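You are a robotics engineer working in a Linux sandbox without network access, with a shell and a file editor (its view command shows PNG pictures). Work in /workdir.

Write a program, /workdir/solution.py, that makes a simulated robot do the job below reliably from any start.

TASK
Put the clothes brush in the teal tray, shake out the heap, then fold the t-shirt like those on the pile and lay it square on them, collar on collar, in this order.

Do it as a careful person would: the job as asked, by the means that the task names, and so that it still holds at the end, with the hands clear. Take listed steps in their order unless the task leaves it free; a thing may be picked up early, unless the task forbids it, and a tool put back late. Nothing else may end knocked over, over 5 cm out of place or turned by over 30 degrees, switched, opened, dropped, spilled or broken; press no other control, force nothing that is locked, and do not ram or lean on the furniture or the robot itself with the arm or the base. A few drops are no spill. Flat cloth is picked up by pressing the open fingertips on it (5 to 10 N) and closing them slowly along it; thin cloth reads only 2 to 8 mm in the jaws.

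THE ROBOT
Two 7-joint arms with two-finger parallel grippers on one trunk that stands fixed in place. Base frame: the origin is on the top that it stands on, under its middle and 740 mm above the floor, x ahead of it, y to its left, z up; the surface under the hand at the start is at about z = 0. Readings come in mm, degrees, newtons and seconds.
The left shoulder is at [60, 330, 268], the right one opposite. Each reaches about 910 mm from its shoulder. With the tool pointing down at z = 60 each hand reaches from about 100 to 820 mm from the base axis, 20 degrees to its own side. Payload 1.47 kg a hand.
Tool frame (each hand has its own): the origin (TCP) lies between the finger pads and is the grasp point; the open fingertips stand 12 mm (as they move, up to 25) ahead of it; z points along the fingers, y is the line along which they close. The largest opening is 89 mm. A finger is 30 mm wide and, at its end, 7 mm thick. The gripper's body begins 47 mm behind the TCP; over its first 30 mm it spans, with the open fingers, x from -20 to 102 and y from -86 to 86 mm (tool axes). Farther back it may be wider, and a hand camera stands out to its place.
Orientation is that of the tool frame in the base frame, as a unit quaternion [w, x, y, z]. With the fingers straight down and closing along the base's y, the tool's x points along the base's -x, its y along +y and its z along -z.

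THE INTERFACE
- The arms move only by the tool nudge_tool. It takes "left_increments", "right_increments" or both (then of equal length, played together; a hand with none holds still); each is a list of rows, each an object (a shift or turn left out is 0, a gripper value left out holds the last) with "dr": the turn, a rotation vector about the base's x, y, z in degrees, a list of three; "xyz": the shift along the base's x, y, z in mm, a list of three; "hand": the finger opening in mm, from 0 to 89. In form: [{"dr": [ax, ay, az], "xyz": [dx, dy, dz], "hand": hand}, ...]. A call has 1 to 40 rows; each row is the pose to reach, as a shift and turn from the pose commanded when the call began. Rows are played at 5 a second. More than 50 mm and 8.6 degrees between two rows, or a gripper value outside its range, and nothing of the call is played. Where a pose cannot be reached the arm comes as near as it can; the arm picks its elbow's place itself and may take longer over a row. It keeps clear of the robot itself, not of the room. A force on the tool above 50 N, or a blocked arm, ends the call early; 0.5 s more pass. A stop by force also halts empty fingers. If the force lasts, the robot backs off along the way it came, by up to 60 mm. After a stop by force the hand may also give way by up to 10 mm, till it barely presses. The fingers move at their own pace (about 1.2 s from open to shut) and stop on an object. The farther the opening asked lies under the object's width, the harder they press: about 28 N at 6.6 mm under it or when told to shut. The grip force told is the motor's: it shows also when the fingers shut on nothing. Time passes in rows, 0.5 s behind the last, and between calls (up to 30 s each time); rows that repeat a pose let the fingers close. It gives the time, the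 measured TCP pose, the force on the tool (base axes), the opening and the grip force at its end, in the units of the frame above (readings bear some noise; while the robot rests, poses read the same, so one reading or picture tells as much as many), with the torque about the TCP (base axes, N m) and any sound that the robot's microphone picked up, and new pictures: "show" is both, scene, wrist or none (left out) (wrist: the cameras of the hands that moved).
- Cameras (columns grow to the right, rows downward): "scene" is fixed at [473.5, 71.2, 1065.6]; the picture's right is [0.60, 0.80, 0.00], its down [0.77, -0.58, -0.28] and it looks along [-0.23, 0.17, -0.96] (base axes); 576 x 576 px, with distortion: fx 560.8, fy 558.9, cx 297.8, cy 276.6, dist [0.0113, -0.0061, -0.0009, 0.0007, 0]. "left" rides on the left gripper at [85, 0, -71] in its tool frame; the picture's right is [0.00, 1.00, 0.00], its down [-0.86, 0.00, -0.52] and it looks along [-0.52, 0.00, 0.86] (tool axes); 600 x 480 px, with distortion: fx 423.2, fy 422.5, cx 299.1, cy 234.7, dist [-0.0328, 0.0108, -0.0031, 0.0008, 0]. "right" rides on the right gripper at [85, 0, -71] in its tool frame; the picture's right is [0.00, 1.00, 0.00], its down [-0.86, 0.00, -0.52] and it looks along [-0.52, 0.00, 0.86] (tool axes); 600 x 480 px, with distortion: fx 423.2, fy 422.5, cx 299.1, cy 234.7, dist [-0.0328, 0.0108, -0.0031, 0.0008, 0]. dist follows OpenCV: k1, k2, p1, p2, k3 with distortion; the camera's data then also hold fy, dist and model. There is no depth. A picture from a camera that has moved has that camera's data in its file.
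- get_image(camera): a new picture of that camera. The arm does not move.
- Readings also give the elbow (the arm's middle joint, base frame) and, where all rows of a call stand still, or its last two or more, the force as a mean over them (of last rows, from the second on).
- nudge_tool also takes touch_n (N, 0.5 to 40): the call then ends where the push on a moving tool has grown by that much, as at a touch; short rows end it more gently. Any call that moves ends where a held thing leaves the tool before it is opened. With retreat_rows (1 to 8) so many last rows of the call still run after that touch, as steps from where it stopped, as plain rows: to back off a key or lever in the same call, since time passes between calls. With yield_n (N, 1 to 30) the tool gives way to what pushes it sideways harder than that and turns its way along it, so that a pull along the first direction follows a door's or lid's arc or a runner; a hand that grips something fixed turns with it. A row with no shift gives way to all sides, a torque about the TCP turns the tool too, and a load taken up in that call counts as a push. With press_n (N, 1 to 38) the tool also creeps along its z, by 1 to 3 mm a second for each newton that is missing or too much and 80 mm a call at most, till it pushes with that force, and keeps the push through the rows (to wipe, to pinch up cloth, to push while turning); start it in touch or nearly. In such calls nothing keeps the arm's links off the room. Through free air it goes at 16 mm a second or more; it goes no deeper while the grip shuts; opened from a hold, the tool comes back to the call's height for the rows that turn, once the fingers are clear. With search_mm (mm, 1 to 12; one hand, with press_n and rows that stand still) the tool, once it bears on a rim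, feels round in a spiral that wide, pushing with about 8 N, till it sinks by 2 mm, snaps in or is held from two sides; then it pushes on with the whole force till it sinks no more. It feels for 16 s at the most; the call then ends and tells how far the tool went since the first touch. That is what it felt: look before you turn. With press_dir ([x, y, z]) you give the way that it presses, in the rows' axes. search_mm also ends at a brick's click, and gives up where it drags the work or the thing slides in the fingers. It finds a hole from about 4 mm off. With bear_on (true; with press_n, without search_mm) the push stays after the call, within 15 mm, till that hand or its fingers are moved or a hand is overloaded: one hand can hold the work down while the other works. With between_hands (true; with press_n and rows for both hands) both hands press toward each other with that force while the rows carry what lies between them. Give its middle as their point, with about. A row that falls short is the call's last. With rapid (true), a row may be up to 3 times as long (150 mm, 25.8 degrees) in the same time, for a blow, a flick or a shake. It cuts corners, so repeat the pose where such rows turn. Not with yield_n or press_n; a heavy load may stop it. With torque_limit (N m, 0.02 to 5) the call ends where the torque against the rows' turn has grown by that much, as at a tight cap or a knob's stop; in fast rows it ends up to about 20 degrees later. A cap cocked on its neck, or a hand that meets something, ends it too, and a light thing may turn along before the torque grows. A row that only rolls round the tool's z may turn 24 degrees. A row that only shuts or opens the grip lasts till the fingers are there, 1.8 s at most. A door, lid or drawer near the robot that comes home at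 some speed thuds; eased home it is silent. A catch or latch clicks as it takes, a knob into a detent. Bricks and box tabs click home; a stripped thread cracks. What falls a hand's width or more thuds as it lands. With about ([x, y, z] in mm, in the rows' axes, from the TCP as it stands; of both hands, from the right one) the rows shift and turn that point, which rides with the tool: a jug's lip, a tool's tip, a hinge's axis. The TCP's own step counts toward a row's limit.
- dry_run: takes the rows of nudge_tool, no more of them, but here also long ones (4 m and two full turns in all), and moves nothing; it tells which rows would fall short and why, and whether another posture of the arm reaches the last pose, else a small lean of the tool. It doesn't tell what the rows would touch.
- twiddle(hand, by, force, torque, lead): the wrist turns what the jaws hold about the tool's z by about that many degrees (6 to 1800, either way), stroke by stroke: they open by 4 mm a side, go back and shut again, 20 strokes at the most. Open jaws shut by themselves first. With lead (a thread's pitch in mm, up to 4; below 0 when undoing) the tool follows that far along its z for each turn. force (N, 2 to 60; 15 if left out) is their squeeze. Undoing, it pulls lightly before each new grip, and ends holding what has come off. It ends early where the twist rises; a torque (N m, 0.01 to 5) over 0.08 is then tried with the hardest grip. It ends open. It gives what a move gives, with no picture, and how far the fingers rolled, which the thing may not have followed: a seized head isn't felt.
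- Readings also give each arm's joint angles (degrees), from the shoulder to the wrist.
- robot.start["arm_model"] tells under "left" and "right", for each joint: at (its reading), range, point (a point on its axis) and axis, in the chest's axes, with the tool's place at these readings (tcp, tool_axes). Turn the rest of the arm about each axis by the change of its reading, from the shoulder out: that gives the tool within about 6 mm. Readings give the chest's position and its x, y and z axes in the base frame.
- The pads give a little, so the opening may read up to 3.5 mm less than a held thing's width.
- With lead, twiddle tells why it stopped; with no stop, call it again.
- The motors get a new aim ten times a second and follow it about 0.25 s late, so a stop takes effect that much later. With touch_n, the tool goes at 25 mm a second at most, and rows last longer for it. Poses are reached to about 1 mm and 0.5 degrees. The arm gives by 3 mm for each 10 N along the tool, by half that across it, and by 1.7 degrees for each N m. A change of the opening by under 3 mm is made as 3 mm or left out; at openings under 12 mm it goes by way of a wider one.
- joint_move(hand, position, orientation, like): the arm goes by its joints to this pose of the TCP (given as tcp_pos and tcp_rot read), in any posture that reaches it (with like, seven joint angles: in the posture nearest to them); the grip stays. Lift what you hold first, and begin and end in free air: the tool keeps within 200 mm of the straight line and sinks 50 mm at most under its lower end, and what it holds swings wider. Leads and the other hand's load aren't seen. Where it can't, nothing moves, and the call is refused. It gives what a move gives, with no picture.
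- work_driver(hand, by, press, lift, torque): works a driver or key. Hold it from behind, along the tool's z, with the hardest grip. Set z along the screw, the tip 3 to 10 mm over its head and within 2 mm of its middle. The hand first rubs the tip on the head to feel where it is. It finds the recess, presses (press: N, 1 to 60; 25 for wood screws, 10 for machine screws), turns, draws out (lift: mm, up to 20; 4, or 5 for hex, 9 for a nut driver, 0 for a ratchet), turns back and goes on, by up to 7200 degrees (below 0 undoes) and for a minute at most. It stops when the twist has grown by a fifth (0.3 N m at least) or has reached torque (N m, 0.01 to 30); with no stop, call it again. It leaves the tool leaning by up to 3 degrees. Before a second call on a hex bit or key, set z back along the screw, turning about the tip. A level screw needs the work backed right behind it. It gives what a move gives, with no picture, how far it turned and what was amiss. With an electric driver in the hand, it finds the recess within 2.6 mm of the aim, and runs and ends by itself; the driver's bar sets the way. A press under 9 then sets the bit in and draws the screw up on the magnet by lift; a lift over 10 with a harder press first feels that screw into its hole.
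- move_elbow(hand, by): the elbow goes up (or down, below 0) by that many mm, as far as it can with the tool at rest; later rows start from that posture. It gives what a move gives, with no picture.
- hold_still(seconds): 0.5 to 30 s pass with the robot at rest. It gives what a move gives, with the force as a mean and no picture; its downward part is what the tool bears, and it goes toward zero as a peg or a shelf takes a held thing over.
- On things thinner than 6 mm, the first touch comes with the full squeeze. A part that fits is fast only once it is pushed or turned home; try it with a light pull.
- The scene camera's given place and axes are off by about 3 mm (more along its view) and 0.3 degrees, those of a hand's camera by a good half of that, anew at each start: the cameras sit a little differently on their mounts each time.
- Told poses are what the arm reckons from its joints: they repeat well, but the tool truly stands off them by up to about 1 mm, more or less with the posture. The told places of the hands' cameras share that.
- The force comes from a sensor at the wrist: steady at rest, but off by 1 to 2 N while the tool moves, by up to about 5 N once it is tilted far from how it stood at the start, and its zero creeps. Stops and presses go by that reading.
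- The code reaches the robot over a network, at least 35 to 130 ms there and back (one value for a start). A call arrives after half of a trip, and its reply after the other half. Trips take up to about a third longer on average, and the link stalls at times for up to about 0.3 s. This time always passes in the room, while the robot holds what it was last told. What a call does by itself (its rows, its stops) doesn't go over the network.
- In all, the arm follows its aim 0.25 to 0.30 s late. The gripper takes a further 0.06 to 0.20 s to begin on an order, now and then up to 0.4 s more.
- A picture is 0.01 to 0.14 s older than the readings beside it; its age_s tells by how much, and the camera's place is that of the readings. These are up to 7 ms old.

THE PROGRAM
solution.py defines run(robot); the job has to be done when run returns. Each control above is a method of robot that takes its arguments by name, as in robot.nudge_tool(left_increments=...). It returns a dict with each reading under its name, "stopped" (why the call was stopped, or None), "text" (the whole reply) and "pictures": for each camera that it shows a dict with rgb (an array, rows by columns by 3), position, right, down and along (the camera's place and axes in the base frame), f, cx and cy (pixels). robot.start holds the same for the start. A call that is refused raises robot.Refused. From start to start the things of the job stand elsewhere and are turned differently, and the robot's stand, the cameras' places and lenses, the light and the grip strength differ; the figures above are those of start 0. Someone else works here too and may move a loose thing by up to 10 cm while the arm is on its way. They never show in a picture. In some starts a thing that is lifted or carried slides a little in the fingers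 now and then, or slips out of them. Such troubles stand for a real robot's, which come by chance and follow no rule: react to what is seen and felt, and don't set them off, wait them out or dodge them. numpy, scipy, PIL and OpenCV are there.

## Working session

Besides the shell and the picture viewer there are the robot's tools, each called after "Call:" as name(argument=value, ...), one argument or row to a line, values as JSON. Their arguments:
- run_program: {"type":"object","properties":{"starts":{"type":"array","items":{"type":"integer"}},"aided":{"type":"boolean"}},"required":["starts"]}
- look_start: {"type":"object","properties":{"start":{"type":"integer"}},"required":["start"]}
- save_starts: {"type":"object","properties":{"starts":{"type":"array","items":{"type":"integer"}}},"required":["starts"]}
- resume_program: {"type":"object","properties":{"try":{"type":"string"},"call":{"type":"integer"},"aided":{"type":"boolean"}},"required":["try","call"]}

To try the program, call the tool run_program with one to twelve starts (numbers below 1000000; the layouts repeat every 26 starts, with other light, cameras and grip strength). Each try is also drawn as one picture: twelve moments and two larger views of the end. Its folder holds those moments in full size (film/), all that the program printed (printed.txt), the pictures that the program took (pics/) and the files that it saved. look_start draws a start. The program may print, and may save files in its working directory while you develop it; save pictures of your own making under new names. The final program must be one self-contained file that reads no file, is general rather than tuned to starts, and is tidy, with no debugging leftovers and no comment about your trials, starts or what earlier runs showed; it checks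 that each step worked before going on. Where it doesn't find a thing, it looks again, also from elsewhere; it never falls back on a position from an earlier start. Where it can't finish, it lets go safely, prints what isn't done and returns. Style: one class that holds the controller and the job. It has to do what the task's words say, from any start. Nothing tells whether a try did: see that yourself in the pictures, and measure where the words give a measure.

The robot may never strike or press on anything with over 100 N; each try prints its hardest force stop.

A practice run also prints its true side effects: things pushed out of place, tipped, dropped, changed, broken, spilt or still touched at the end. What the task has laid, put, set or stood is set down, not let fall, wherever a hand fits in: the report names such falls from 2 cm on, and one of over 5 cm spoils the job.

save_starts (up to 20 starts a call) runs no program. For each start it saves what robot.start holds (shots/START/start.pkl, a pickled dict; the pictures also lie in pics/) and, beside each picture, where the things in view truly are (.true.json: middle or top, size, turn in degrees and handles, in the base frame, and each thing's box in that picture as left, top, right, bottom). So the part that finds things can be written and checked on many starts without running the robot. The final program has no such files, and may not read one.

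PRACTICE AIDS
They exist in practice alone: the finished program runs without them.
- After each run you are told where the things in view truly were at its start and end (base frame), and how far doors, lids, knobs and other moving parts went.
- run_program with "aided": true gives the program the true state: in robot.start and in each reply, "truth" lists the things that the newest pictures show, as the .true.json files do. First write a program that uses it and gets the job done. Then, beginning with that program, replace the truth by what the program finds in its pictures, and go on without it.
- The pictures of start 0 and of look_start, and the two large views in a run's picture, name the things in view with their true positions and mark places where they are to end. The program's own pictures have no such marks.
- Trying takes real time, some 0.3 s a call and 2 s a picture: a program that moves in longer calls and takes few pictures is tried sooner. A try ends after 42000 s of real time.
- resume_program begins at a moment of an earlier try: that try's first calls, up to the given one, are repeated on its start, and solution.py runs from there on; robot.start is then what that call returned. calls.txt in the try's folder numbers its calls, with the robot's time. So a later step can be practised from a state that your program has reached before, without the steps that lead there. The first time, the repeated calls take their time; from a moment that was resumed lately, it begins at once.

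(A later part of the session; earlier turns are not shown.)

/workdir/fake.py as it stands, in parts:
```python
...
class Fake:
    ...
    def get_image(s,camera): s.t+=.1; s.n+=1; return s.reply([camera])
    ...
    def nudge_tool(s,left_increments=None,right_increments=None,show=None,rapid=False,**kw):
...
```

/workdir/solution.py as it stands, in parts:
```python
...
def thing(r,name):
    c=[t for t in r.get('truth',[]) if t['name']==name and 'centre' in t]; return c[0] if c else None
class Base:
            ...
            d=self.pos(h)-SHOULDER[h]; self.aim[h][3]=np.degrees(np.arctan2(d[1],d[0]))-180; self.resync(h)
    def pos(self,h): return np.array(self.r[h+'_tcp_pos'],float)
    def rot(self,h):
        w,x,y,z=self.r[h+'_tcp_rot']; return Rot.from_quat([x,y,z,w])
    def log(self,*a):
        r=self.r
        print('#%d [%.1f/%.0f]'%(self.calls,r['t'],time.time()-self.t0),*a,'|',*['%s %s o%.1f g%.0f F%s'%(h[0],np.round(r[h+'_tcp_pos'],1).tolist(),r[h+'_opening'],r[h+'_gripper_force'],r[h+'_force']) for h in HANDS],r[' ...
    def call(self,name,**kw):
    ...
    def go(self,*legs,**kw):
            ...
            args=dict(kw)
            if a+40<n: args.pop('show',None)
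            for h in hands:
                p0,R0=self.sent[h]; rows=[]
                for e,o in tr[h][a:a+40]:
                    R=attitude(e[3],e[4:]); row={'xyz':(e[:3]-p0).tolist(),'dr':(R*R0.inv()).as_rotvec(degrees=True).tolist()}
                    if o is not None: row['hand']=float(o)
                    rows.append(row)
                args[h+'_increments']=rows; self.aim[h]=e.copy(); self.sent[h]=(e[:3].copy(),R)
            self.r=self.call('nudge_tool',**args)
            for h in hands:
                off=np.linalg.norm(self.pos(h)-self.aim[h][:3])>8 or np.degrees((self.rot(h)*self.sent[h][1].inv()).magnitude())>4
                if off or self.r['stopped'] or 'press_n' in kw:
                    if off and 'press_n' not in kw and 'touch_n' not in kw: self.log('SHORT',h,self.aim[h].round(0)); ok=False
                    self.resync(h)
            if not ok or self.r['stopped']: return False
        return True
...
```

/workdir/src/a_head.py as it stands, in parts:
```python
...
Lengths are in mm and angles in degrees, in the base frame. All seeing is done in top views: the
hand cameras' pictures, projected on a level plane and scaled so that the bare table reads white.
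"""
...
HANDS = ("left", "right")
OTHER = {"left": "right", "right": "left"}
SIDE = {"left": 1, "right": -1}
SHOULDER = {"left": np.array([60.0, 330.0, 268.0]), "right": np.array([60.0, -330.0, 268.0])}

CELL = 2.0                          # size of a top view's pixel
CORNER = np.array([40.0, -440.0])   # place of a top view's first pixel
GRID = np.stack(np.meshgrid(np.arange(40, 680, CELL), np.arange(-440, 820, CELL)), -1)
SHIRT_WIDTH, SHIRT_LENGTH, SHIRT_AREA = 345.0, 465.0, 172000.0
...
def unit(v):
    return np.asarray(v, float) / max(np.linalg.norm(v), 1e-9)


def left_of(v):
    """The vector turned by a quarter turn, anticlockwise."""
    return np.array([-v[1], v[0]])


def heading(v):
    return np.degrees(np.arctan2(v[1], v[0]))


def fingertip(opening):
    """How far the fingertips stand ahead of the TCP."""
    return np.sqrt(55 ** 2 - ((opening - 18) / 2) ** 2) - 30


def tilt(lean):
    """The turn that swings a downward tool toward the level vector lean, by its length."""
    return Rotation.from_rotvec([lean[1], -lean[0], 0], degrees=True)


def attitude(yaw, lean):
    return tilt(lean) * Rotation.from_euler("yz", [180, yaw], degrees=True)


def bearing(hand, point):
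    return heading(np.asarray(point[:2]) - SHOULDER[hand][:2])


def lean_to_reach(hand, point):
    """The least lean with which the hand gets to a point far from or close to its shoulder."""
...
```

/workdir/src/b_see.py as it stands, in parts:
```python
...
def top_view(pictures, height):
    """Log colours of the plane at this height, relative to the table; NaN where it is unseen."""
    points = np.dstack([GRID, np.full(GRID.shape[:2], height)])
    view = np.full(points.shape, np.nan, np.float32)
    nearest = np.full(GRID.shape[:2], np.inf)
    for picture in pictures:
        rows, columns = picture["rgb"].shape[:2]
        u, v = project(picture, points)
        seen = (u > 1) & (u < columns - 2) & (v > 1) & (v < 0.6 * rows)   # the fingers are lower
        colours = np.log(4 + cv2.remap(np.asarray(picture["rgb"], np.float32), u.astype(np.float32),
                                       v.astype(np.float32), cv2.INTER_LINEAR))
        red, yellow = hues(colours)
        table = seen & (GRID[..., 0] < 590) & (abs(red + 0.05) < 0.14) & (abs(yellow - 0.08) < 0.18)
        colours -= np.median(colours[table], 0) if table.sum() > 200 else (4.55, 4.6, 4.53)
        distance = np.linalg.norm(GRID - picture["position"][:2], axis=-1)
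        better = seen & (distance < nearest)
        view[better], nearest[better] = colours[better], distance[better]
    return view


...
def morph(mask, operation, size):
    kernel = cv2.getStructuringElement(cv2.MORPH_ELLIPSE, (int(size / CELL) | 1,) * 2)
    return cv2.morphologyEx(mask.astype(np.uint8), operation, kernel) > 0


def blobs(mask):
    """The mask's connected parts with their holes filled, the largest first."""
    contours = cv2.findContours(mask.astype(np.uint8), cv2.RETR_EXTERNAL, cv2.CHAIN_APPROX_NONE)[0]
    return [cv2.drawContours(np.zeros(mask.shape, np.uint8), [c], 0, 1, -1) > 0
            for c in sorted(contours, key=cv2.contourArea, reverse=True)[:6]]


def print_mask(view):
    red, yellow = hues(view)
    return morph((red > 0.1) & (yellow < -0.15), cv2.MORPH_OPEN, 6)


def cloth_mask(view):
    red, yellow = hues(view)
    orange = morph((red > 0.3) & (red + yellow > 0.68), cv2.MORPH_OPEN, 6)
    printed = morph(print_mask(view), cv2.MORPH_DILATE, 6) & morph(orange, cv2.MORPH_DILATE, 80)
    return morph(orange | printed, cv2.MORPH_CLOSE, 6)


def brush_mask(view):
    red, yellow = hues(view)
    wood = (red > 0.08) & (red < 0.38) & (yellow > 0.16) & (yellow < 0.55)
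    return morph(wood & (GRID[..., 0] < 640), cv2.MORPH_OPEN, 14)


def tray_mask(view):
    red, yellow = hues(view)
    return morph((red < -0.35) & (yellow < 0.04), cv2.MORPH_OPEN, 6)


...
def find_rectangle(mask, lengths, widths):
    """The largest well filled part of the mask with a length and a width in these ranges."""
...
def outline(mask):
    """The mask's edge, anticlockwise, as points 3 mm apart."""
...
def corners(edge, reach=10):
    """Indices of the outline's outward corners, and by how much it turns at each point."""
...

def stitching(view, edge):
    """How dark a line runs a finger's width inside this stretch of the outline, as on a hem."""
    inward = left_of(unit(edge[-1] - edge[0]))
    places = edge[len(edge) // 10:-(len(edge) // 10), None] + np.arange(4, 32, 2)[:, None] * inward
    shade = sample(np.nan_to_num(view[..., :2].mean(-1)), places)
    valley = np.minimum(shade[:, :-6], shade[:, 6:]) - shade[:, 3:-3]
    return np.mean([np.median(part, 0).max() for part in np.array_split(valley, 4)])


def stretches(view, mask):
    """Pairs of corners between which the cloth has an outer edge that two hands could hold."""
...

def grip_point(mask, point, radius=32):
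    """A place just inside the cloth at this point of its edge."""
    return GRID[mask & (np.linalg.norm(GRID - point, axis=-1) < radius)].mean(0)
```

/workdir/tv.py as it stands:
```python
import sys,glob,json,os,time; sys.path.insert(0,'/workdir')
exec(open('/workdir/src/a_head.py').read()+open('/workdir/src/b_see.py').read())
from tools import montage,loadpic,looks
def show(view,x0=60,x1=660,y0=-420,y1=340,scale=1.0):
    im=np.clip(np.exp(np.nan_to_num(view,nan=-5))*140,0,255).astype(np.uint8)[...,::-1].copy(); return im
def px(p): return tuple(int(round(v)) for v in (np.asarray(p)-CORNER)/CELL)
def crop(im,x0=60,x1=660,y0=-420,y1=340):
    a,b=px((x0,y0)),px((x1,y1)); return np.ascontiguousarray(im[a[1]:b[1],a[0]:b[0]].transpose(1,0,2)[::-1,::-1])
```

```bash
cd /workdir && python3 - <<'E'
import re
s=open('src/a_head.py').read()
a=s.index('def fingertip'); b=s.index('def tilt'); s=s[:a]+s[b:]
s=s.replace("- 247\n","- 247 - TIP\n").replace('''CELL = 2.0  ''','''TIP = 24.5                          # the fingertips stand this far ahead of the TCP

CELL = 2.0  ''')
s=s.replace('''def heading(v):
    return np.degrees(np.arctan2(v[1], v[0]))
''','''def heading(v):
    return np.degrees(np.arctan2(v[1], v[0]))


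def direction(angle):
    return np.array([np.cos(np.radians(angle)), np.sin(np.radians(angle))])


def wrap(angle, period=360):
    return (angle + period / 2) % period - period / 2
''')
s=s.rstrip()+'''


def choose_yaws(points, closings, turn=0.0, ends=None):
    """Yaws for closing along these lines that suit the wrists and keep the cameras apart.

    The hands go on to the points ends, turning by turn on the way.
    """
    ends = ends or points

    def cost(yaws):
        twists = [abs(yaws[h] + t - bearing(h, p[h]) + 180) for h in points
                  for p, t in ((points, 0), (ends, turn))]
        total = sum(twist + 20 * max(0, twist - 165) for twist in twists)
        if len(points) == 2:
            left, right = ([points[h] - k * direction(yaws[h]) for k in (0, 85)] for h in HANDS)
            gap = min(np.linalg.norm(a - b) for a in left for b in right)
            total += 100 * max(0, 125 - gap)
        return total

    options = [wrap(heading(closings[h]) - 90, 180) + np.arange(-540, 181, 180) for h in points]
    return min((dict(zip(points, yaws)) for yaws in itertools.product(*options)), key=cost)


def each(hands=HANDS, step=70, hold=0, **goal):
    """A leg with the same goal for these hands; a value may also be given per hand, as a dict."""
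    leg = {h: {k: v[h] if isinstance(v, dict) else v for k, v in goal.items()} for h in hands}
    return {**leg, "step": step, "hold": hold}


def pair(middle, angle, span):
    """Places of two hands, span apart about middle; angle points from the right to the left."""
    return {h: np.asarray(middle) + SIDE[h] * span / 2 * direction(angle) for h in HANDS}


'''
open('src/a_head.py','w').write(s)
s=open('src/b_see.py').read()
s=s.replace('''        seen = (u > 1) & (u < columns - 2) & (v > 1) & (v < 0.6 * rows)   # the fingers are lower
''','''        seen = (u > 1) & (u < columns - 2) & (v > 1) & (v < rows - 2)
        seen &= (v < 0.6 * rows) | (abs(u - columns / 2) < columns / 6)   # above or between fingers
''')
s=s.replace('''    return morph((red > 0.1) & (yellow < -0.15), cv2.MORPH_OPEN, 6)''','''    purple = (red > 0.1) & (yellow < 0.05) & (view[..., 1] < -0.3) & (GRID[..., 0] < 595)
    return morph(purple, cv2.MORPH_OPEN, 6)''')
s=s.replace('''    printed = morph(print_mask(view), cv2.MORPH_DILATE, 6) & morph(orange, cv2.MORPH_DILATE, 80)
''','''    printed = morph(print_mask(view), cv2.MORPH_DILATE, 10) & morph(orange, cv2.MORPH_CLOSE, 90)
''')
s=s[:s.index('def grip_point')]+'''def find_hem(edges):
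    hems = [e for e in edges if e["stitching"] > 0.04 and 235 < e["length"] < 385
            and e["bulge"] < 35 and e["hollow"] < 28]
    return max(hems, key=lambda e: e["length"] + 500 * e["stitching"], default=None)


def grip_point(mask, point, radius=32):
    """A place on the table just inside the cloth at this point of its edge."""
    cloth = GRID[mask & (GRID[..., 0] < 598)]
    nearest = cloth[np.linalg.norm(cloth - point, axis=1).argmin()]
    return cloth[np.linalg.norm(cloth - nearest, axis=1) < radius].mean(0)


def in_frame(frame, points):
    """Points as (up the shirt from its hem, to the left of its middle line)."""
    origin, up = frame
    return (np.asarray(points) - origin) @ np.array([up, left_of(up)]).T


def from_frame(frame, along, across):
    origin, up = frame
    return origin + along * up + across * left_of(up)


def profile(cloth, axis, stations, half=6):
    """The cloth's lowest and highest other coordinate at these stations of one axis."""
    slices = [cloth[abs(cloth[:, axis] - station) < half, 1 - axis] for station in stations]
    return np.array([(s.min(), s.max()) if len(s) else (np.nan, np.nan) for s in slices])


def shirt_frame(mask, hem):
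    """The middle of the hem and the direction to the collar of a shirt that lies open."""
    frame = (np.mean(hem["ends"], 0), hem["inward"])
    for _ in range(2):
        cloth = in_frame(frame, GRID[mask])
        low = np.nanmedian(profile(cloth, 0, range(40, 190, 15)).mean(1))
        top = cloth[cloth[:, 0] > cloth[:, 0].max() - 30, 1]
        high = np.clip((top.min() + top.max()) / 2, low - 25, low + 25)
        slope = (high - low) / 340 / 2
        bottom = np.nanmedian(profile(cloth, 1, range(-120, 121, 20))[:, 0])
        frame = (from_frame(frame, bottom, low - 110 * slope), unit(frame[1] + slope * left_of(frame[1])))
    return frame


'''
open('src/b_see.py','w').write(s)
E
cat > src/c_job.py <<'E'
# ---------------------------------------------------------------- the robot and its job

class ShirtFolder:
    """Moves the arms and does the job. A step that fails raises RuntimeError."""

    PINCH_OPENING = 45
    ROUNDS = 12

    def __init__(self, robot):
        self.robot = robot
        self.reading = robot.start
        self.aim = {}                 # per hand: x, y, z of the fingertips, yaw, lean x, lean y
        self.unloaded = {h: np.zeros(3) for h in HANDS}
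        self.pile = None
        for hand in HANDS:
            self.aim[hand] = np.r_[0, 0, 0, bearing(hand, self.reading[hand + "_tcp_pos"]) - 180, 0, 0]
            self.aim[hand] = self.pose(hand)

    def note(self, *words):
        pass

    # ------------------------------------------------------------ moving

    def pose(self, hand):
        """The measured pose, in the form of an aim."""
        w, x, y, z = self.reading[hand + "_tcp_rot"]
        turn = Rotation.from_quat([x, y, z, w])
        fingers = turn.apply([0, 0, 1.0])
        lean = unit(fingers[:2]) * np.degrees(np.arctan2(np.hypot(*fingers[:2]), -fingers[2]))
        yaw = heading((tilt(lean).inv() * turn).apply([-1.0, 0, 0]))
        last = self.aim[hand][3]
        return np.r_[self.reading[hand + "_tcp_pos"] + TIP * fingers, last + wrap(yaw - last), lean]

    def force(self, hand):
        return np.array(self.reading[hand + "_force"]) - self.unloaded[hand]

    def path(self, legs, hands, most_turn):
        """The rows of these legs: per hand, a list of (aim, opening or None)."""
        now = {h: self.aim[h] for h in hands}
        rows = {h: [] for h in hands}
        for leg in legs:
            goals, count = {}, 1
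            for hand in hands:
                wish, goal = leg.get(hand, {}), now[hand].copy()
                goal[:2] = wish.get("at", goal[:2])
                goal[2] = wish.get("z", goal[2])
                if "at" in wish or "z" in wish:
                    middle = bearing(hand, goal) - 180
                    goal[3] = np.clip(wish.get("yaw", goal[3]), middle - 170, middle + 170)
                    goal[4:] = lean_to_reach(hand, goal[:3]) + wish.get("lean", 0)
                change = goal - now[hand]
                count = max(count, np.linalg.norm(change[:3]) / leg.get("step", 70),
                            np.linalg.norm(change[3:]) / most_turn)
                goals[hand] = goal
            count = int(np.ceil(count))
            for hand in hands:
                way = np.linspace(now[hand], goals[hand], count + 1)[1:]
                rows[hand] += zip([*way, *[goals[hand]] * leg.get("hold", 0)],
                                  itertools.chain([leg.get(hand, {}).get("opening")], itertools.repeat(None)))
            now = goals
        return rows

    def move(self, *legs, show="none", touch=None):
        """Play legs one after the other; with touch, return whether a touch ended them.

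        A leg maps a hand to its goal (at, z, yaw, lean, opening; what is left out stays) and may
        give step (mm a row) and hold (rows to wait at its end).
        """
        hands = [h for h in HANDS if any(h in leg for leg in legs)]
        rows = self.path(legs, hands, 6 if touch else 18)
        options = {"touch_n": touch} if touch else {"rapid": True}
        total = len(rows[hands[0]])
        for first in range(0, total, 40):
            for hand in hands:
                start = attitude(self.aim[hand][3], self.aim[hand][4:])
                origin = self.aim[hand][:3] - start.apply([0, 0, TIP])
                options[hand + "_increments"] = increments = []
                for aim, opening in rows[hand][first:first + 40]:
                    turn = attitude(aim[3], aim[4:])
                    increments.append({"xyz": (aim[:3] - turn.apply([0, 0, TIP]) - origin).tolist(),
                                       "dr": (turn * start.inv()).as_rotvec(degrees=True).tolist()})
                    if opening is not None:
                        increments[-1]["hand"] = float(opening)
            try:
                self.reading = self.robot.nudge_tool(show=show if first + 40 >= total else "none", **options)
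            except self.robot.Refused as refusal:
                raise RuntimeError(f"a move was refused: {refusal}") from None
            self.aim.update({h: rows[h][first:first + 40][-1][0] for h in hands})
            short = any(np.linalg.norm(self.pose(h)[:3] - self.aim[h][:3]) > 22 for h in hands)
            if short or self.reading["stopped"]:
                self.aim.update({h: self.pose(h) for h in hands})
                if touch:
                    return True
                raise RuntimeError(f"a move ended early: {self.reading['stopped'] or 'out of reach'}")
        return False

    def watch(self, places, z=490, yaws=None, opening=89):
        """Take the hands' cameras to these places and return their pictures."""
        yaws = yaws or {"left": -90, "right": -270}
        rise = {h: max(self.aim[h][2], 130) for h in places}
        self.move(each(places, 100, z=rise), each(places, 110, 2, at=places, z=z, yaw=yaws, opening=opening),
                  show="wrist")
        for hand in places:
            self.aim[hand] = self.pose(hand)
            self.unloaded[hand] = np.array(self.reading[hand + "_force"])
        return [self.reading["pictures"][h] for h in places]

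    # ------------------------------------------------------------ the brush

    def search(self, what, finder, order):
        """Look along the table from several places until finder finds the thing."""
        for x, y in itertools.product((400, 490, 310), order):
            found = finder(self.watch({"left" if y > 0 else "right": (x, y)}, 450))
            if found:
                return found
        raise RuntimeError(f"the {what} is nowhere to be seen")

    def support(self, point):
        """The height of what a thing at this point lies on."""
        offset = abs(in_frame((self.pile["middle"], self.pile["axis"]), point))
        return 50 if offset[0] < self.pile["length"] / 2 and offset[1] < self.pile["width"] / 2 else 0

    def see_brush(self, pictures, base=0):
        return find_rectangle(brush_mask(top_view(pictures, base + 28)), (92, 135), (24, 54))

    def see_tray(self, pictures):
        return find_rectangle(tray_mask(top_view(pictures, 18)), (148, 180), (64, 92))

    def see_pile(self, pictures, height=42):
        mask = morph(cloth_mask(top_view(pictures, height)) & (GRID[..., 1] > 230), cv2.MORPH_OPEN, 30)
        pile = find_rectangle(mask, (205, 290), (185, 260))
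        if pile:
            if abs(pile["axis"][1]) > abs(pile["axis"][0]):
                pile.update(axis=left_of(pile["axis"]), length=pile["width"], width=pile["length"])
            pile["axis"] = pile["axis"] * np.sign(pile["axis"][0])
        return pile

    def pick_brush(self):
        brush = self.search("brush", self.see_brush, (420, 270, 680, -300))
        base = self.support(brush["middle"])
        for z in (150, 125, 125):
            yaw = wrap(heading(brush["axis"]), 180) - 180
            closer = self.see_brush(self.watch({"left": brush["middle"]}, base + z, {"left": yaw}, 70), base)
            if not closer:
                raise RuntimeError("the brush has moved")
            brush, shift = closer, np.linalg.norm(closer["middle"] - brush["middle"])
            if shift < 12:
                break
        yaw = wrap(heading(brush["axis"]), 180) - 180
        self.move(each(["left"], at=brush["middle"], yaw=yaw, z=base + 85), each(["left"], 25, z=base + 42))
        if self.move(each(["left"], 10, z=base + 13), touch=5):
            raise RuntimeError("the fingers met something above the brush")
        self.move(each(["left"], opening=25))
        if not 28 < self.reading["left_opening"] < 42:
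            self.move(each(["left"], opening=60))
            raise RuntimeError("the brush is not in the fingers")
        self.move(each(["left"], 40, z=base + 110))

    def set_brush_down(self, tray):
        for _ in range(3):
            yaw = wrap(heading(tray["axis"]), 180) - 180
            beside = tray["middle"] - 45 * direction(yaw) + 125 * left_of(direction(yaw))
            seen = self.see_tray(self.watch({"left": beside}, 230, {"left": yaw}, None))
            tray = seen or tray
            yaw = wrap(heading(tray["axis"]), 180) - 180
            self.move(each(["left"], at=tray["middle"], yaw=yaw, z=100), each(["left"], 25, z=46))
            self.move(each(["left"], 8, z=17.5), touch=5)
            if self.aim["left"][2] < 25:
                break
        self.move(each(["left"], opening=46), each(["left"], 30, z=60))

    def put_brush_away(self):
        self.watch({"right": (370, -300)})
        self.pile = self.search("pile", self.see_pile, (545, 620, 470))
        for _ in range(6):
            try:
                tray = self.search("tray", self.see_tray, (680, 760, 590))
                brush = self.see_brush([self.reading["pictures"]["left"]], 4)
                if brush:
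                    along, across = abs(in_frame((tray["middle"], tray["axis"]), brush["middle"]))
                    if along < 28 and across < 22 and abs(brush["axis"] @ tray["axis"]) > 0.94:
                        return
                self.pick_brush()
                self.set_brush_down(tray)
            except RuntimeError as trouble:
                self.note("trouble", trouble)
        raise RuntimeError("the brush is not in the tray")

    # ------------------------------------------------------------ handling cloth

    def look(self):
        """A top view of the work place and the shirt's mask in it."""
        for x in (370, 440, 300):
            view = top_view(self.watch({"left": (x, 260), "right": (x, -300)}), 5)
            parts = blobs(cloth_mask(view) & (GRID[..., 1] < self.pile["middle"][1] - 130))
            if parts and parts[0].sum() * CELL ** 2 > 0.06 * SHIRT_AREA:
                return view, parts[0]
        raise RuntimeError("the t-shirt is nowhere to be seen")

    def pinch(self, points, yaws, *onward, thickness=3, leans=0, draws=None, opening=None):
        """Press the open fingertips on the cloth, close them along it and go onward with it.

        With draws, the hands shift by that much as they close, so that one finger stands still.
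        """
        opening = opening or self.PINCH_OPENING
        self.move(each(points, 100, at=points, z=thickness + 110, yaw=yaws, lean=leans, opening=opening),
                  each(points, 40, z=thickness + 32, lean=leans), each(points, 16, z=thickness, lean=leans),
                  each(points, z=thickness - 3, lean=leans))
        for _ in range(4):
            loose = [h for h in points if self.force(h)[2] < 2 and self.aim[h][2] > -4]
            if loose:
                self.move(each(loose, z={h: self.aim[h][2] - 4 for h in loose}, lean=leans))
        self.note("pressed")
        heights = {h: self.aim[h][2] + np.clip(0.3 * (self.force(h)[2] - 5), -1.5, 8) for h in points}
        ends = {h: points[h] + (draws[h] if draws else 0) for h in points}
        self.move(each(points, z={h: heights[h] - 0.3 for h in points}, lean=leans),
                  each(points, 7, 4 if draws else 6, at=ends, z=heights, lean=leans, opening=0), *onward)
        self.note("pinched")

    def check_hold(self, hands=HANDS):
        if min(self.reading[h + "_opening"] for h in hands) < 1.2:
            raise RuntimeError("the cloth is not in the fingers")

    def let_go(self):
        """Lay down on the mat whatever cloth the hands hold, and open them."""
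        holding = [h for h in HANDS if 1.2 < self.reading[h + "_opening"] < 24]
        empty = [h for h in HANDS if h not in holding]
        if empty:
            self.move(each(empty, z={h: max(self.aim[h][2], 150) for h in empty}))
            self.watch({h: (370, SIDE[h] * 400) for h in empty}, 380)
        if holding:
            span = min(np.linalg.norm(self.aim["left"][:2] - self.aim["right"][:2]), 500)
            span = span if len(holding) == 2 else 0
            self.move(each(holding, z=480), each(holding, at=pair((480, -20), 90, span)),
                      each(holding, 50, at=pair((280, -20), 90, span), z=40), each(holding, opening=50))

    def hang_and_catch(self, hand, keep):
        """Shake what one hand holds, trail it over the mat and pinch its far end with the other."""
        other, side = OTHER[hand], SIDE[hand]
        yaw = {"left": -90, "right": -270}
        self.move({hand: dict(z=200), other: dict(z=max(self.aim[other][2], 200), opening=89)},
                  {hand: dict(at=(390, -side * 60), z=640, yaw=yaw[hand]), "step": 80,
                   other: dict(at=(370, -side * 440), z=380, yaw=yaw[other])},
                  *[each([hand], 140, z=z) for z in (550, 640, 550, 640)],
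                  each([hand], 50, at=(390, -20 - side * 130), z=595),
                  each([hand], 55, at=(390, -20 + side * 80), z=350),
                  {hand: dict(at=(390, -20 + side * 300), z=190), "step": 55,
                   other: dict(at=(370, -20 - side * 230), z=395)}, show="wrist")
        self.check_hold([hand])
        holder = self.aim[hand][:2]
        view = top_view([self.reading["pictures"][other]], 6)
        parts = blobs(cloth_mask(view) & (side * GRID[..., 1] < side * holder[1] - 90))
        if not parts:
            raise RuntimeError("no end of the t-shirt lies on the table")
        cloth = GRID[parts[0]]
        point = grip_point(parts[0], cloth[np.linalg.norm(cloth - holder, axis=1).argmax()])
        self.note("tail", view, parts[0], [point])
        points = {other: point}
        self.pinch(points, choose_yaws(points, {other: left_of(point - holder)}), each([other], 40, z=110))
        self.check_hold(HANDS if keep else [other])

    def shake_out(self, mask):
        """Lift the heap by a corner, shake it, and work round to holding two far ends of it."""
        edge = outline(mask)
        indices, turn = corners(edge, 7)
        hands = ["right" if edge[i][1] < 120 else "left" for i in indices]
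        sharpest = np.argmax([turn[i] - 200 * (edge[i][0] > 585 or edge[i][0] < 170) for i in indices])
        hand, corner = hands[sharpest], edge[indices[sharpest]]
        points = {hand: grip_point(mask, corner)}
        self.pinch(points, choose_yaws(points, {hand: left_of(corner - points[hand])}), each([hand], 40, z=110))
        self.check_hold([hand])
        self.hang_and_catch(hand, False)
        self.hang_and_catch(OTHER[hand], True)
        return self.lay(self.stretch(90, np.linalg.norm(self.aim["left"][:3] - self.aim["right"][:3])))

    def raising(self, points, yaws, angle):
        """Legs that lift two held points and bring the line between them round to this angle."""
        middle = (points["left"] + points["right"]) / 2
        line = points["left"] - points["right"]
        turn, span = wrap(angle - heading(line)), np.linalg.norm(line)
        return [each(step=80, at=pair(middle + k * (np.array([400, -20]) - middle), angle - (1 - k) * turn, span),
                     z=130 + 360 * k, yaw={h: yaws[h] + k * turn for h in HANDS}) for k in (0, 0.25, 0.5, 0.75, 1)]

    def stretch(self, angle, span):
        """Draw the raised hands apart until the cloth between them is taut; return their span."""
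        if min(self.aim[h][2] for h in HANDS) < 400:
            yaws = {h: self.aim[h][3] for h in HANDS}
            self.move(each(z=200), each(step=80, hold=1, at=pair((400, -20), angle, span), z=490, yaw=yaws))
        self.check_hold()
        while True:
            pull = (self.force("right") - self.force("left"))[:2] @ direction(angle) / 2
            self.note("stretch", round(span), round(pull, 1))
            if pull > 1.8 or span > 600:
                return span - min(6 + 3 * pull, 25)
            span += 30 if pull < 0.5 else 18
            self.move(each(at=pair((400, -20), angle, span)))

    def lay(self, span, middle=-20, near=None):
        """Shake what both hands hold and draw it onto the table over the far edge."""
        beside = 330 - span / 2 - abs(middle)
        near = near or max(170, 60 + np.sqrt(max(215 ** 2 - beside ** 2, 0)))

        def at(x, z, step, hold=0):
            return each(step=step, hold=hold, at=pair((x, middle), 90, span), z=z)

        self.move(at(470, 510, 140), at(350, 470, 140, 1), at(470, 510, 140, 1), at(350, 470, 140, 1),
                  at(600, 490, 70), at(680, 440, 60), at(680, 230, 70, 1), at(near + 170, 95, 55),
                  at(near, 10, 40, 1))
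        self.check_hold()
        self.move(each(opening=45), each(step=40, z=70))
        return pair((near, middle), 90, span)

    def lay_sideways(self, span, angle):
        """Lay what both hands hold along the table, so that the held edge runs away from the robot."""
        way = 1 if angle > 90 else -1

        def at(y, z, step):
            return each(step=step, at=pair((385, way * y - 20), angle, span), z=z)

        self.move(at(-250, 460, 60), at(60, 130, 55), at(170, 10, 40))
        self.check_hold()
        self.move(each(opening=45), each(step=40, z=70))
        return pair((385, way * 170 - 20), angle, span)

    def lift_edge(self, mask, ends, angle):
        """Pinch two corners (per hand), raise them at this angle and stretch; return the span."""
        points = {h: grip_point(mask, ends[h]) for h in HANDS}
        line = points["left"] - points["right"]
        closings = {}
        for hand in HANDS:
            lean = lean_to_reach(hand, np.r_[points[hand], 0])
            closings[hand] = left_of(lean if np.linalg.norm(lean) > 7 else line)
        span = np.linalg.norm(line)
        yaws = choose_yaws(points, closings, wrap(angle - heading(line)), pair((300, -20), angle, span))
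        self.pinch(points, yaws, *self.raising(points, yaws, angle), each(hold=1))
        return self.stretch(angle, span)

    @staticmethod
    def assignments(edge):
        """The ways to give an edge's two ends to the hands without crossing the arms."""
        ways = [dict(zip(HANDS, ends)) for ends in (edge["ends"], edge["ends"][::-1])]
        ways.sort(key=lambda w: w["right"][1] - w["left"][1])
        return [w for w in ways if abs(wrap(heading(w["left"] - w["right"]) - 90)) < 108
                and all(140 < np.linalg.norm(w[h] - SHOULDER[h][:2]) < 780 for h in HANDS)]

    def lay_by_hem(self, view, mask, hem):
        """Hold the hem's corners. Lay the shirt face down if the hands allow it, else sideways."""
        cloth = in_frame((np.mean(hem["ends"], 0), hem["inward"]), GRID)
        chest = (abs(cloth[..., 0] - 270) < 90) & (abs(cloth[..., 1]) < 70)
        face_up = (print_mask(view) & mask & chest).sum() > 40
        known = mask[chest].mean() > 0.9 and mask.sum() * CELL ** 2 > 0.66 * SHIRT_AREA
        ways = self.assignments(hem)
        self.note("hem", "known", known, "face up", face_up, len(ways))
        for ends in ways:
            keeps_face = left_of(ends["right"] - ends["left"]) @ hem["inward"] > 0
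            if keeps_face != face_up and (known or len(ways) == 2):
                return self.lay(self.lift_edge(mask, ends, 90), 0, 150)
        angle = 180 if ways[0]["left"][0] < ways[0]["right"][0] else 0
        return self.lay_sideways(self.lift_edge(mask, ways[0], angle), angle)

    def next_edge(self, edges, held):
        """The outer edge to hold next: a long one that starts at a point that was just held."""
        def score(edge):
            near = [min(np.linalg.norm(end - p) for p in held.values()) < 70 for end in edge["ends"]]
            return min(edge["length"], 400) - 1.5 * edge["bulge"] + 150 * any(near)

        across = unit(left_of(held["left"] - held["right"]))
        free = [e for e in edges if max(abs((end - held["left"]) @ across) for end in e["ends"]) > 110]
        return max(free, key=score, default=None)

    def spread_out(self):
        """Regrasp until the shirt lies open, face down, hem near; return its mask and frame."""
        held, edge_holds = None, 0
        for _ in range(self.ROUNDS):
            view, mask = self.look()
            edges = [e for e in stretches(view, mask) if self.assignments(e)]
            hem = find_hem(edges)
            edge = hem or (held and edge_holds < 2 and self.next_edge(edges, held))
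            self.note("state", view, mask, edge["ends"] if edge else [],
                      "hem" if hem else "edge", edge and round(edge["length"]), edge and round(edge["stitching"], 3))
            if hem and self.lies_open(view, mask, hem):
                return mask, shirt_frame(mask, hem)
            try:
                if hem:
                    held = self.lay_by_hem(view, mask, hem)
                elif edge:
                    edge_holds += 1
                    held = self.lay(self.lift_edge(mask, self.assignments(edge)[0], 90))
                else:
                    edge_holds = 0
                    held = self.shake_out(mask)
            except RuntimeError as trouble:
                self.note("trouble", trouble)
                self.let_go()
        raise RuntimeError("the t-shirt does not lie open")

    def lies_open(self, view, mask, hem):
        if hem["inward"][0] < 0.95 or hem["length"] < 300 or (print_mask(view) & mask).sum() > 40:
            return False
        frame = shirt_frame(mask, hem)
        cloth = in_frame(frame, GRID[mask])
        widths = np.diff(profile(cloth, 0, range(50, 380, 30)))
        self.note("open?", frame, widths.ravel(), cloth[:, 0].max())
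        return cloth[:, 0].max() > 425 and widths.min() > 280 and abs(frame[0][1]) < 60

    # ------------------------------------------------------------ folding

    def outermost(self, mask, frame, side, low, high):
        """The place to pinch the cloth that lies farthest to one side, between two heights."""
        cloth = in_frame(frame, GRID[mask])
        cloth = cloth[(cloth[:, 0] > low) & (cloth[:, 0] < high)]
        return from_frame(frame, *cloth[(side * cloth[:, 1]).argmax()])

    def pull_sleeves(self, mask, frame):
        """Draw both sleeves out to the sides until they are taut."""
        tips = {h: self.outermost(mask, frame, SIDE[h], 230, 500) for h in HANDS}
        if min(abs(in_frame(frame, tips[h])[1]) for h in HANDS) > 240:
            return False
        points = {h: grip_point(mask, tips[h], 26) for h in HANDS}
        goals = {h: from_frame(frame, 340, SIDE[h] * 265) for h in HANDS}
        steps = int(max(np.linalg.norm(goals[h] - points[h]) for h in HANDS) / 28) + 1
        self.pinch(points, choose_yaws(points, {h: frame[1] for h in HANDS}), each(step=25, z=50))
        for k in range(1, steps + 1):
            self.move(each(at={h: points[h] + k / steps * (goals[h] - points[h]) for h in HANDS}))
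            pull = (self.force("right") - self.force("left"))[:2] @ left_of(frame[1]) / 2
            self.note("sleeves", k, steps, round(pull, 1))
            if pull > 1.5:
                break
        self.move(each(step=25, z=6), each(opening=45), each(step=40, z=70))
        return True

    FOLD_ACROSS = True

    def fold_over(self, points, reaches, inward, thickness=3, landing=10, across=True):
        """Pinch these points and turn each over a fold line that lies its reach farther inward."""
        opening = self.PINCH_OPENING
        taken = opening / 2 if across else 15
        yaws = choose_yaws(points, {h: inward if across else left_of(inward) for h in points})
        radii = {h: max(reaches[h] - taken, 15) for h in points}
        arc = []
        for angle in np.radians((35, 70, 105, 140, 165, 180)):
            at = {h: points[h] + inward * (taken + radii[h] - (radii[h] - 4) * np.cos(angle) - 4) for h in points}
            z = {h: landing + 0.7 * radii[h] * np.sin(angle) for h in points}
            arc.append(each(points, 45, at=at, z=z))
        draws = {h: inward * taken for h in points} if across else None
        self.pinch(points, yaws, *arc, thickness=thickness, draws=draws)
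        onward = {h: self.aim[h][:2] + 12 * inward for h in points}
        self.move(each(points, 6, 1, at=onward, opening=30), each(points, 30, z=landing + 60))

    def fold_side(self, mask, frame, hand):
        """Fold this hand's side of the shirt in, sleeve and all."""
        side, half = SIDE[hand], self.pile["width"] / 2
        points = {hand: grip_point(mask, self.outermost(mask, frame, side, 5, 40), 26),
                  OTHER[hand]: grip_point(mask, self.outermost(mask, frame, side, 300, 500), 26)}
        reaches = {h: side * in_frame(frame, points[h])[1] - half + 10 * (h == hand) for h in HANDS}
        self.fold_over(points, reaches, -side * left_of(frame[1]), across=self.FOLD_ACROSS)

    def tuck_in(self, mask, frame):
        """Fold in what still sticks out at a side; return whether anything did."""
        half = self.pile["width"] / 2
        for hand in HANDS:
            tip = self.outermost(mask, frame, SIDE[hand], 0, 500)
            if abs(in_frame(frame, tip)[1]) > half + 28:
                points = {hand: grip_point(mask, tip, 26)}
                reach = abs(in_frame(frame, points[hand])[1]) - half + 5
                self.fold_over(points, {hand: reach}, -SIDE[hand] * left_of(frame[1]), landing=14,
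                               across=self.FOLD_ACROSS)
                return True
        return False

    def fold_in_half(self, mask, frame):
        """Lay the hem just short of the collar."""
        cloth = in_frame(frame, GRID[mask])
        right, left = np.nanmedian(profile(cloth, 0, (20, 30, 40)), 0)
        middle, half = (left + right) / 2, max((left - right) / 2 - 22, 72)
        stations = {h: middle + SIDE[h] * half for h in HANDS}
        starts = {h: profile(cloth, 1, [stations[h]], 12)[0, 0] + 13 for h in HANDS}
        fold = cloth[:, 0].max() - self.pile["length"]
        self.fold_over({h: from_frame(frame, starts[h], stations[h]) for h in HANDS},
                       {h: fold - starts[h] for h in HANDS}, frame[1], thickness=6, landing=20)

    SLEEVES = True

    def fold(self, mask, frame):
        for _ in range(2 * self.SLEEVES):
            if not self.pull_sleeves(mask, frame):
                break
            view, mask = self.look()
            hem = find_hem(stretches(view, mask))
            frame = shirt_frame(mask, hem) if hem else frame
            self.note("sleeves out", view, mask, [], frame)
        for hand in HANDS:
            self.fold_side(mask, frame, hand)
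            view, mask = self.look()
            self.note("side", view, mask, [], frame)
        for _ in range(2):
            if not self.tuck_in(mask, frame):
                break
            view, mask = self.look()
            self.note("tucked", view, mask, [], frame)
        self.fold_in_half(mask, frame)
        return frame

    PACKET = "edge"

    def stack(self, frame):
        """Take the folded shirt by its shoulders and lay it face up on the pile."""
        self.pile = self.search("pile", self.see_pile, (545, 620, 470))
        view, mask = self.look()
        self.note("packet", view, mask, [], frame)
        cloth = in_frame(frame, GRID[mask])
        top = cloth[:, 0].max()
        right, left = np.nanmedian(profile(cloth, 0, top - np.arange(50, 200, 15)), 0)
        middle, up = (left + right) / 2, frame[1]
        fold = np.nanmedian(profile(cloth, 1, middle + np.arange(-70, 71, 20))[:, 0])
        half = max((left - right) / 2 - (12 if self.PACKET == "side" else 26), 93 if self.PACKET == "side" else 75)
        along = np.mean(profile(cloth, 1, middle + np.array([-80, 80]), 12)[:, 1]) - (26 if self.PACKET == "side" else 18)
        points = {h: from_frame(frame, along, middle + SIDE[h] * half) for h in HANDS}
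        if self.PACKET == "side":
            closings, draws, depth = {h: left_of(up) for h in HANDS}, None, along - 15 - fold
            leans = {h: -SIDE[h] * 12 * left_of(up) for h in HANDS}
        else:
            closings, draws, depth = {h: up for h in HANDS}, {h: -18 * up for h in HANDS}, along - 25 - fold
            leans = {h: -(14 if self.PACKET == "tilt" else 0) * up for h in HANDS}
        axis, angle = self.pile["axis"], heading(left_of(self.pile["axis"]))
        far = self.pile["middle"] + axis * (top - fold) / 2
        yaws = choose_yaws(points, closings, wrap(angle - heading(left_of(up))), pair(far, angle, 2 * half))
        peel = [each(step=45, at=pair(from_frame(frame, fold + depth * c, middle), heading(left_of(up)), 2 * half),
                     z=15 + depth * s, lean=leans if self.PACKET == "side" else 0)
                for c, s in ((0.92, 0.2), (0.55, 0.65), (0.15, 0.95), (0.1, 1.3))]
        self.pinch(points, yaws, *peel, thickness=9, leans=leans, draws=draws, opening=50)
        self.check_hold()
        self.note("lifted")
        yaws = {h: yaws[h] + wrap(angle - heading(left_of(up))) for h in HANDS}
        leans = {"left": leans["left"] if self.PACKET == "side" else 0, "right": 0}

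        def over(back, height, step, hold=0):
            return each(step=step, hold=hold, at=pair(far - back * axis, angle, 2 * half), z=50 + height,
                        yaw=yaws, lean=leans)

        self.move(over(-15, depth + 35, 40, 3))
        self.note("above")
        self.move(over(-15, depth - 5, 20), over(0.45 * depth, 0.65 * depth, 30), over(0.85 * depth, 0.25 * depth, 30),
                  over(depth, 18, 20, 1))
        self.note("down")
        self.move(each(opening=40), each(step=25, z=140))
        self.watch({"right": (370, -100)}, 350)
        self.note("final", top_view(self.watch({"left": (400, 545)}, 450), 65), None, [], (self.pile["middle"], axis))

    def run(self):
        try:
            self.put_brush_away()
            self.stack(self.fold(*self.spread_out()))
        except RuntimeError as trouble:
            self.note("trouble", trouble)
            print("Not done:", trouble)
            self.let_go()


def run(robot):
    ShirtFolder(robot).run()
E
cat > src/d_dev.py <<'E'


# ================================================================ development only
import os, time, traceback, pickle
class Spy:
    def __init__(s, robot, dev): s.r=robot; s.dev=dev; s.start=robot.start; s.Refused=robot.Refused; s.n=0
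    def __getattr__(s, name):
        def call(**kw):
            r=getattr(s.r,name)(**kw); s.n+=1
            with open('text.txt','a') as f: print('#',s.n,name,'\n',r['text'],file=f)
            return r
        return call
class Dev(ShirtFolder):
    LIMIT=230
    def __init__(s, robot):
        s.f=open('log.txt','w'); s.t0=time.time(); s.k=0
        super().__init__(Spy(robot,s))
    def note(s, what, *a):
        r=s.reading
        if a and isinstance(a[0],np.ndarray) and a[0].ndim==3:
            view,mask,pts=a[:3]; a=a[3:]; s.k+=1
            pickle.dump(dict(what=what,call=s.robot.n,t=r['t'],view=view.astype(np.float16),mask=mask,pts=pts,rest=a),open('v%02d.pkl'%s.k,'wb')); a=('v%02d'%s.k,*a)
        def fmt(x):
            if isinstance(x,(tuple,list)): return '('+' '.join(map(fmt,x))+')'
            if isinstance(x,np.ndarray): return str(np.round(x,2 if abs(x).max()<2 else 0).tolist()).replace('.0,',',').replace('.0]',']').replace(' ','')
            return str(x)
        print('#%d %.0f/%.0f'%(s.robot.n,r['t'],time.time()-s.t0),what,*map(fmt,a),'|',*['%s %s o%.1f Fz%.1f'%(h[0],fmt(s.pose(h)[:3]),r[h+'_opening'],s.force(h)[2]) for h in HANDS],file=s.f,flush=True)
        if what in ('lifted','above','down') :
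            for c in ('scene','left'): cv2.imwrite('n_%s_%s.png'%(what,c),np.asarray(s.robot.get_image(camera=c)['pictures'][c]['rgb'])[...,::-1])
        if what=='state' and r['t']>s.LIMIT-70: raise TimeoutError
def run(robot):
    j=Dev(robot); n=int(os.getcwd().split('start')[-1])
    try: variant(j,n); j.run()
    except TimeoutError: print('timeout',file=j.f,flush=True)
    except Exception: traceback.print_exc(file=j.f); j.f.flush(); print('exception')
E
cat > src/e_var.py <<'E'
STARTS=[0,2,3,7,1,11,5,9,4,13,6,10]
def variant(j,n):
    k=STARTS.index(n) if n in STARTS else 0
    j.PACKET=('edge','tilt','side')[k%3]; j.FOLD_ACROSS=bool(k//2%2); j.PINCH_OPENING=(45,34)[(k+k//4)%2]; j.SLEEVES=k%4!=(k//4)
    j.note('variant',j.PACKET,'across',j.FOLD_ACROSS,j.PINCH_OPENING,'sleeves',j.SLEEVES)
E
cat > mk.sh <<'E'
cd /workdir && cat src/a_head.py src/b_see.py src/c_job.py src/d_dev.py src/e_var.py > solution.py
E
sh mk.sh
```

```text
(no output)
```

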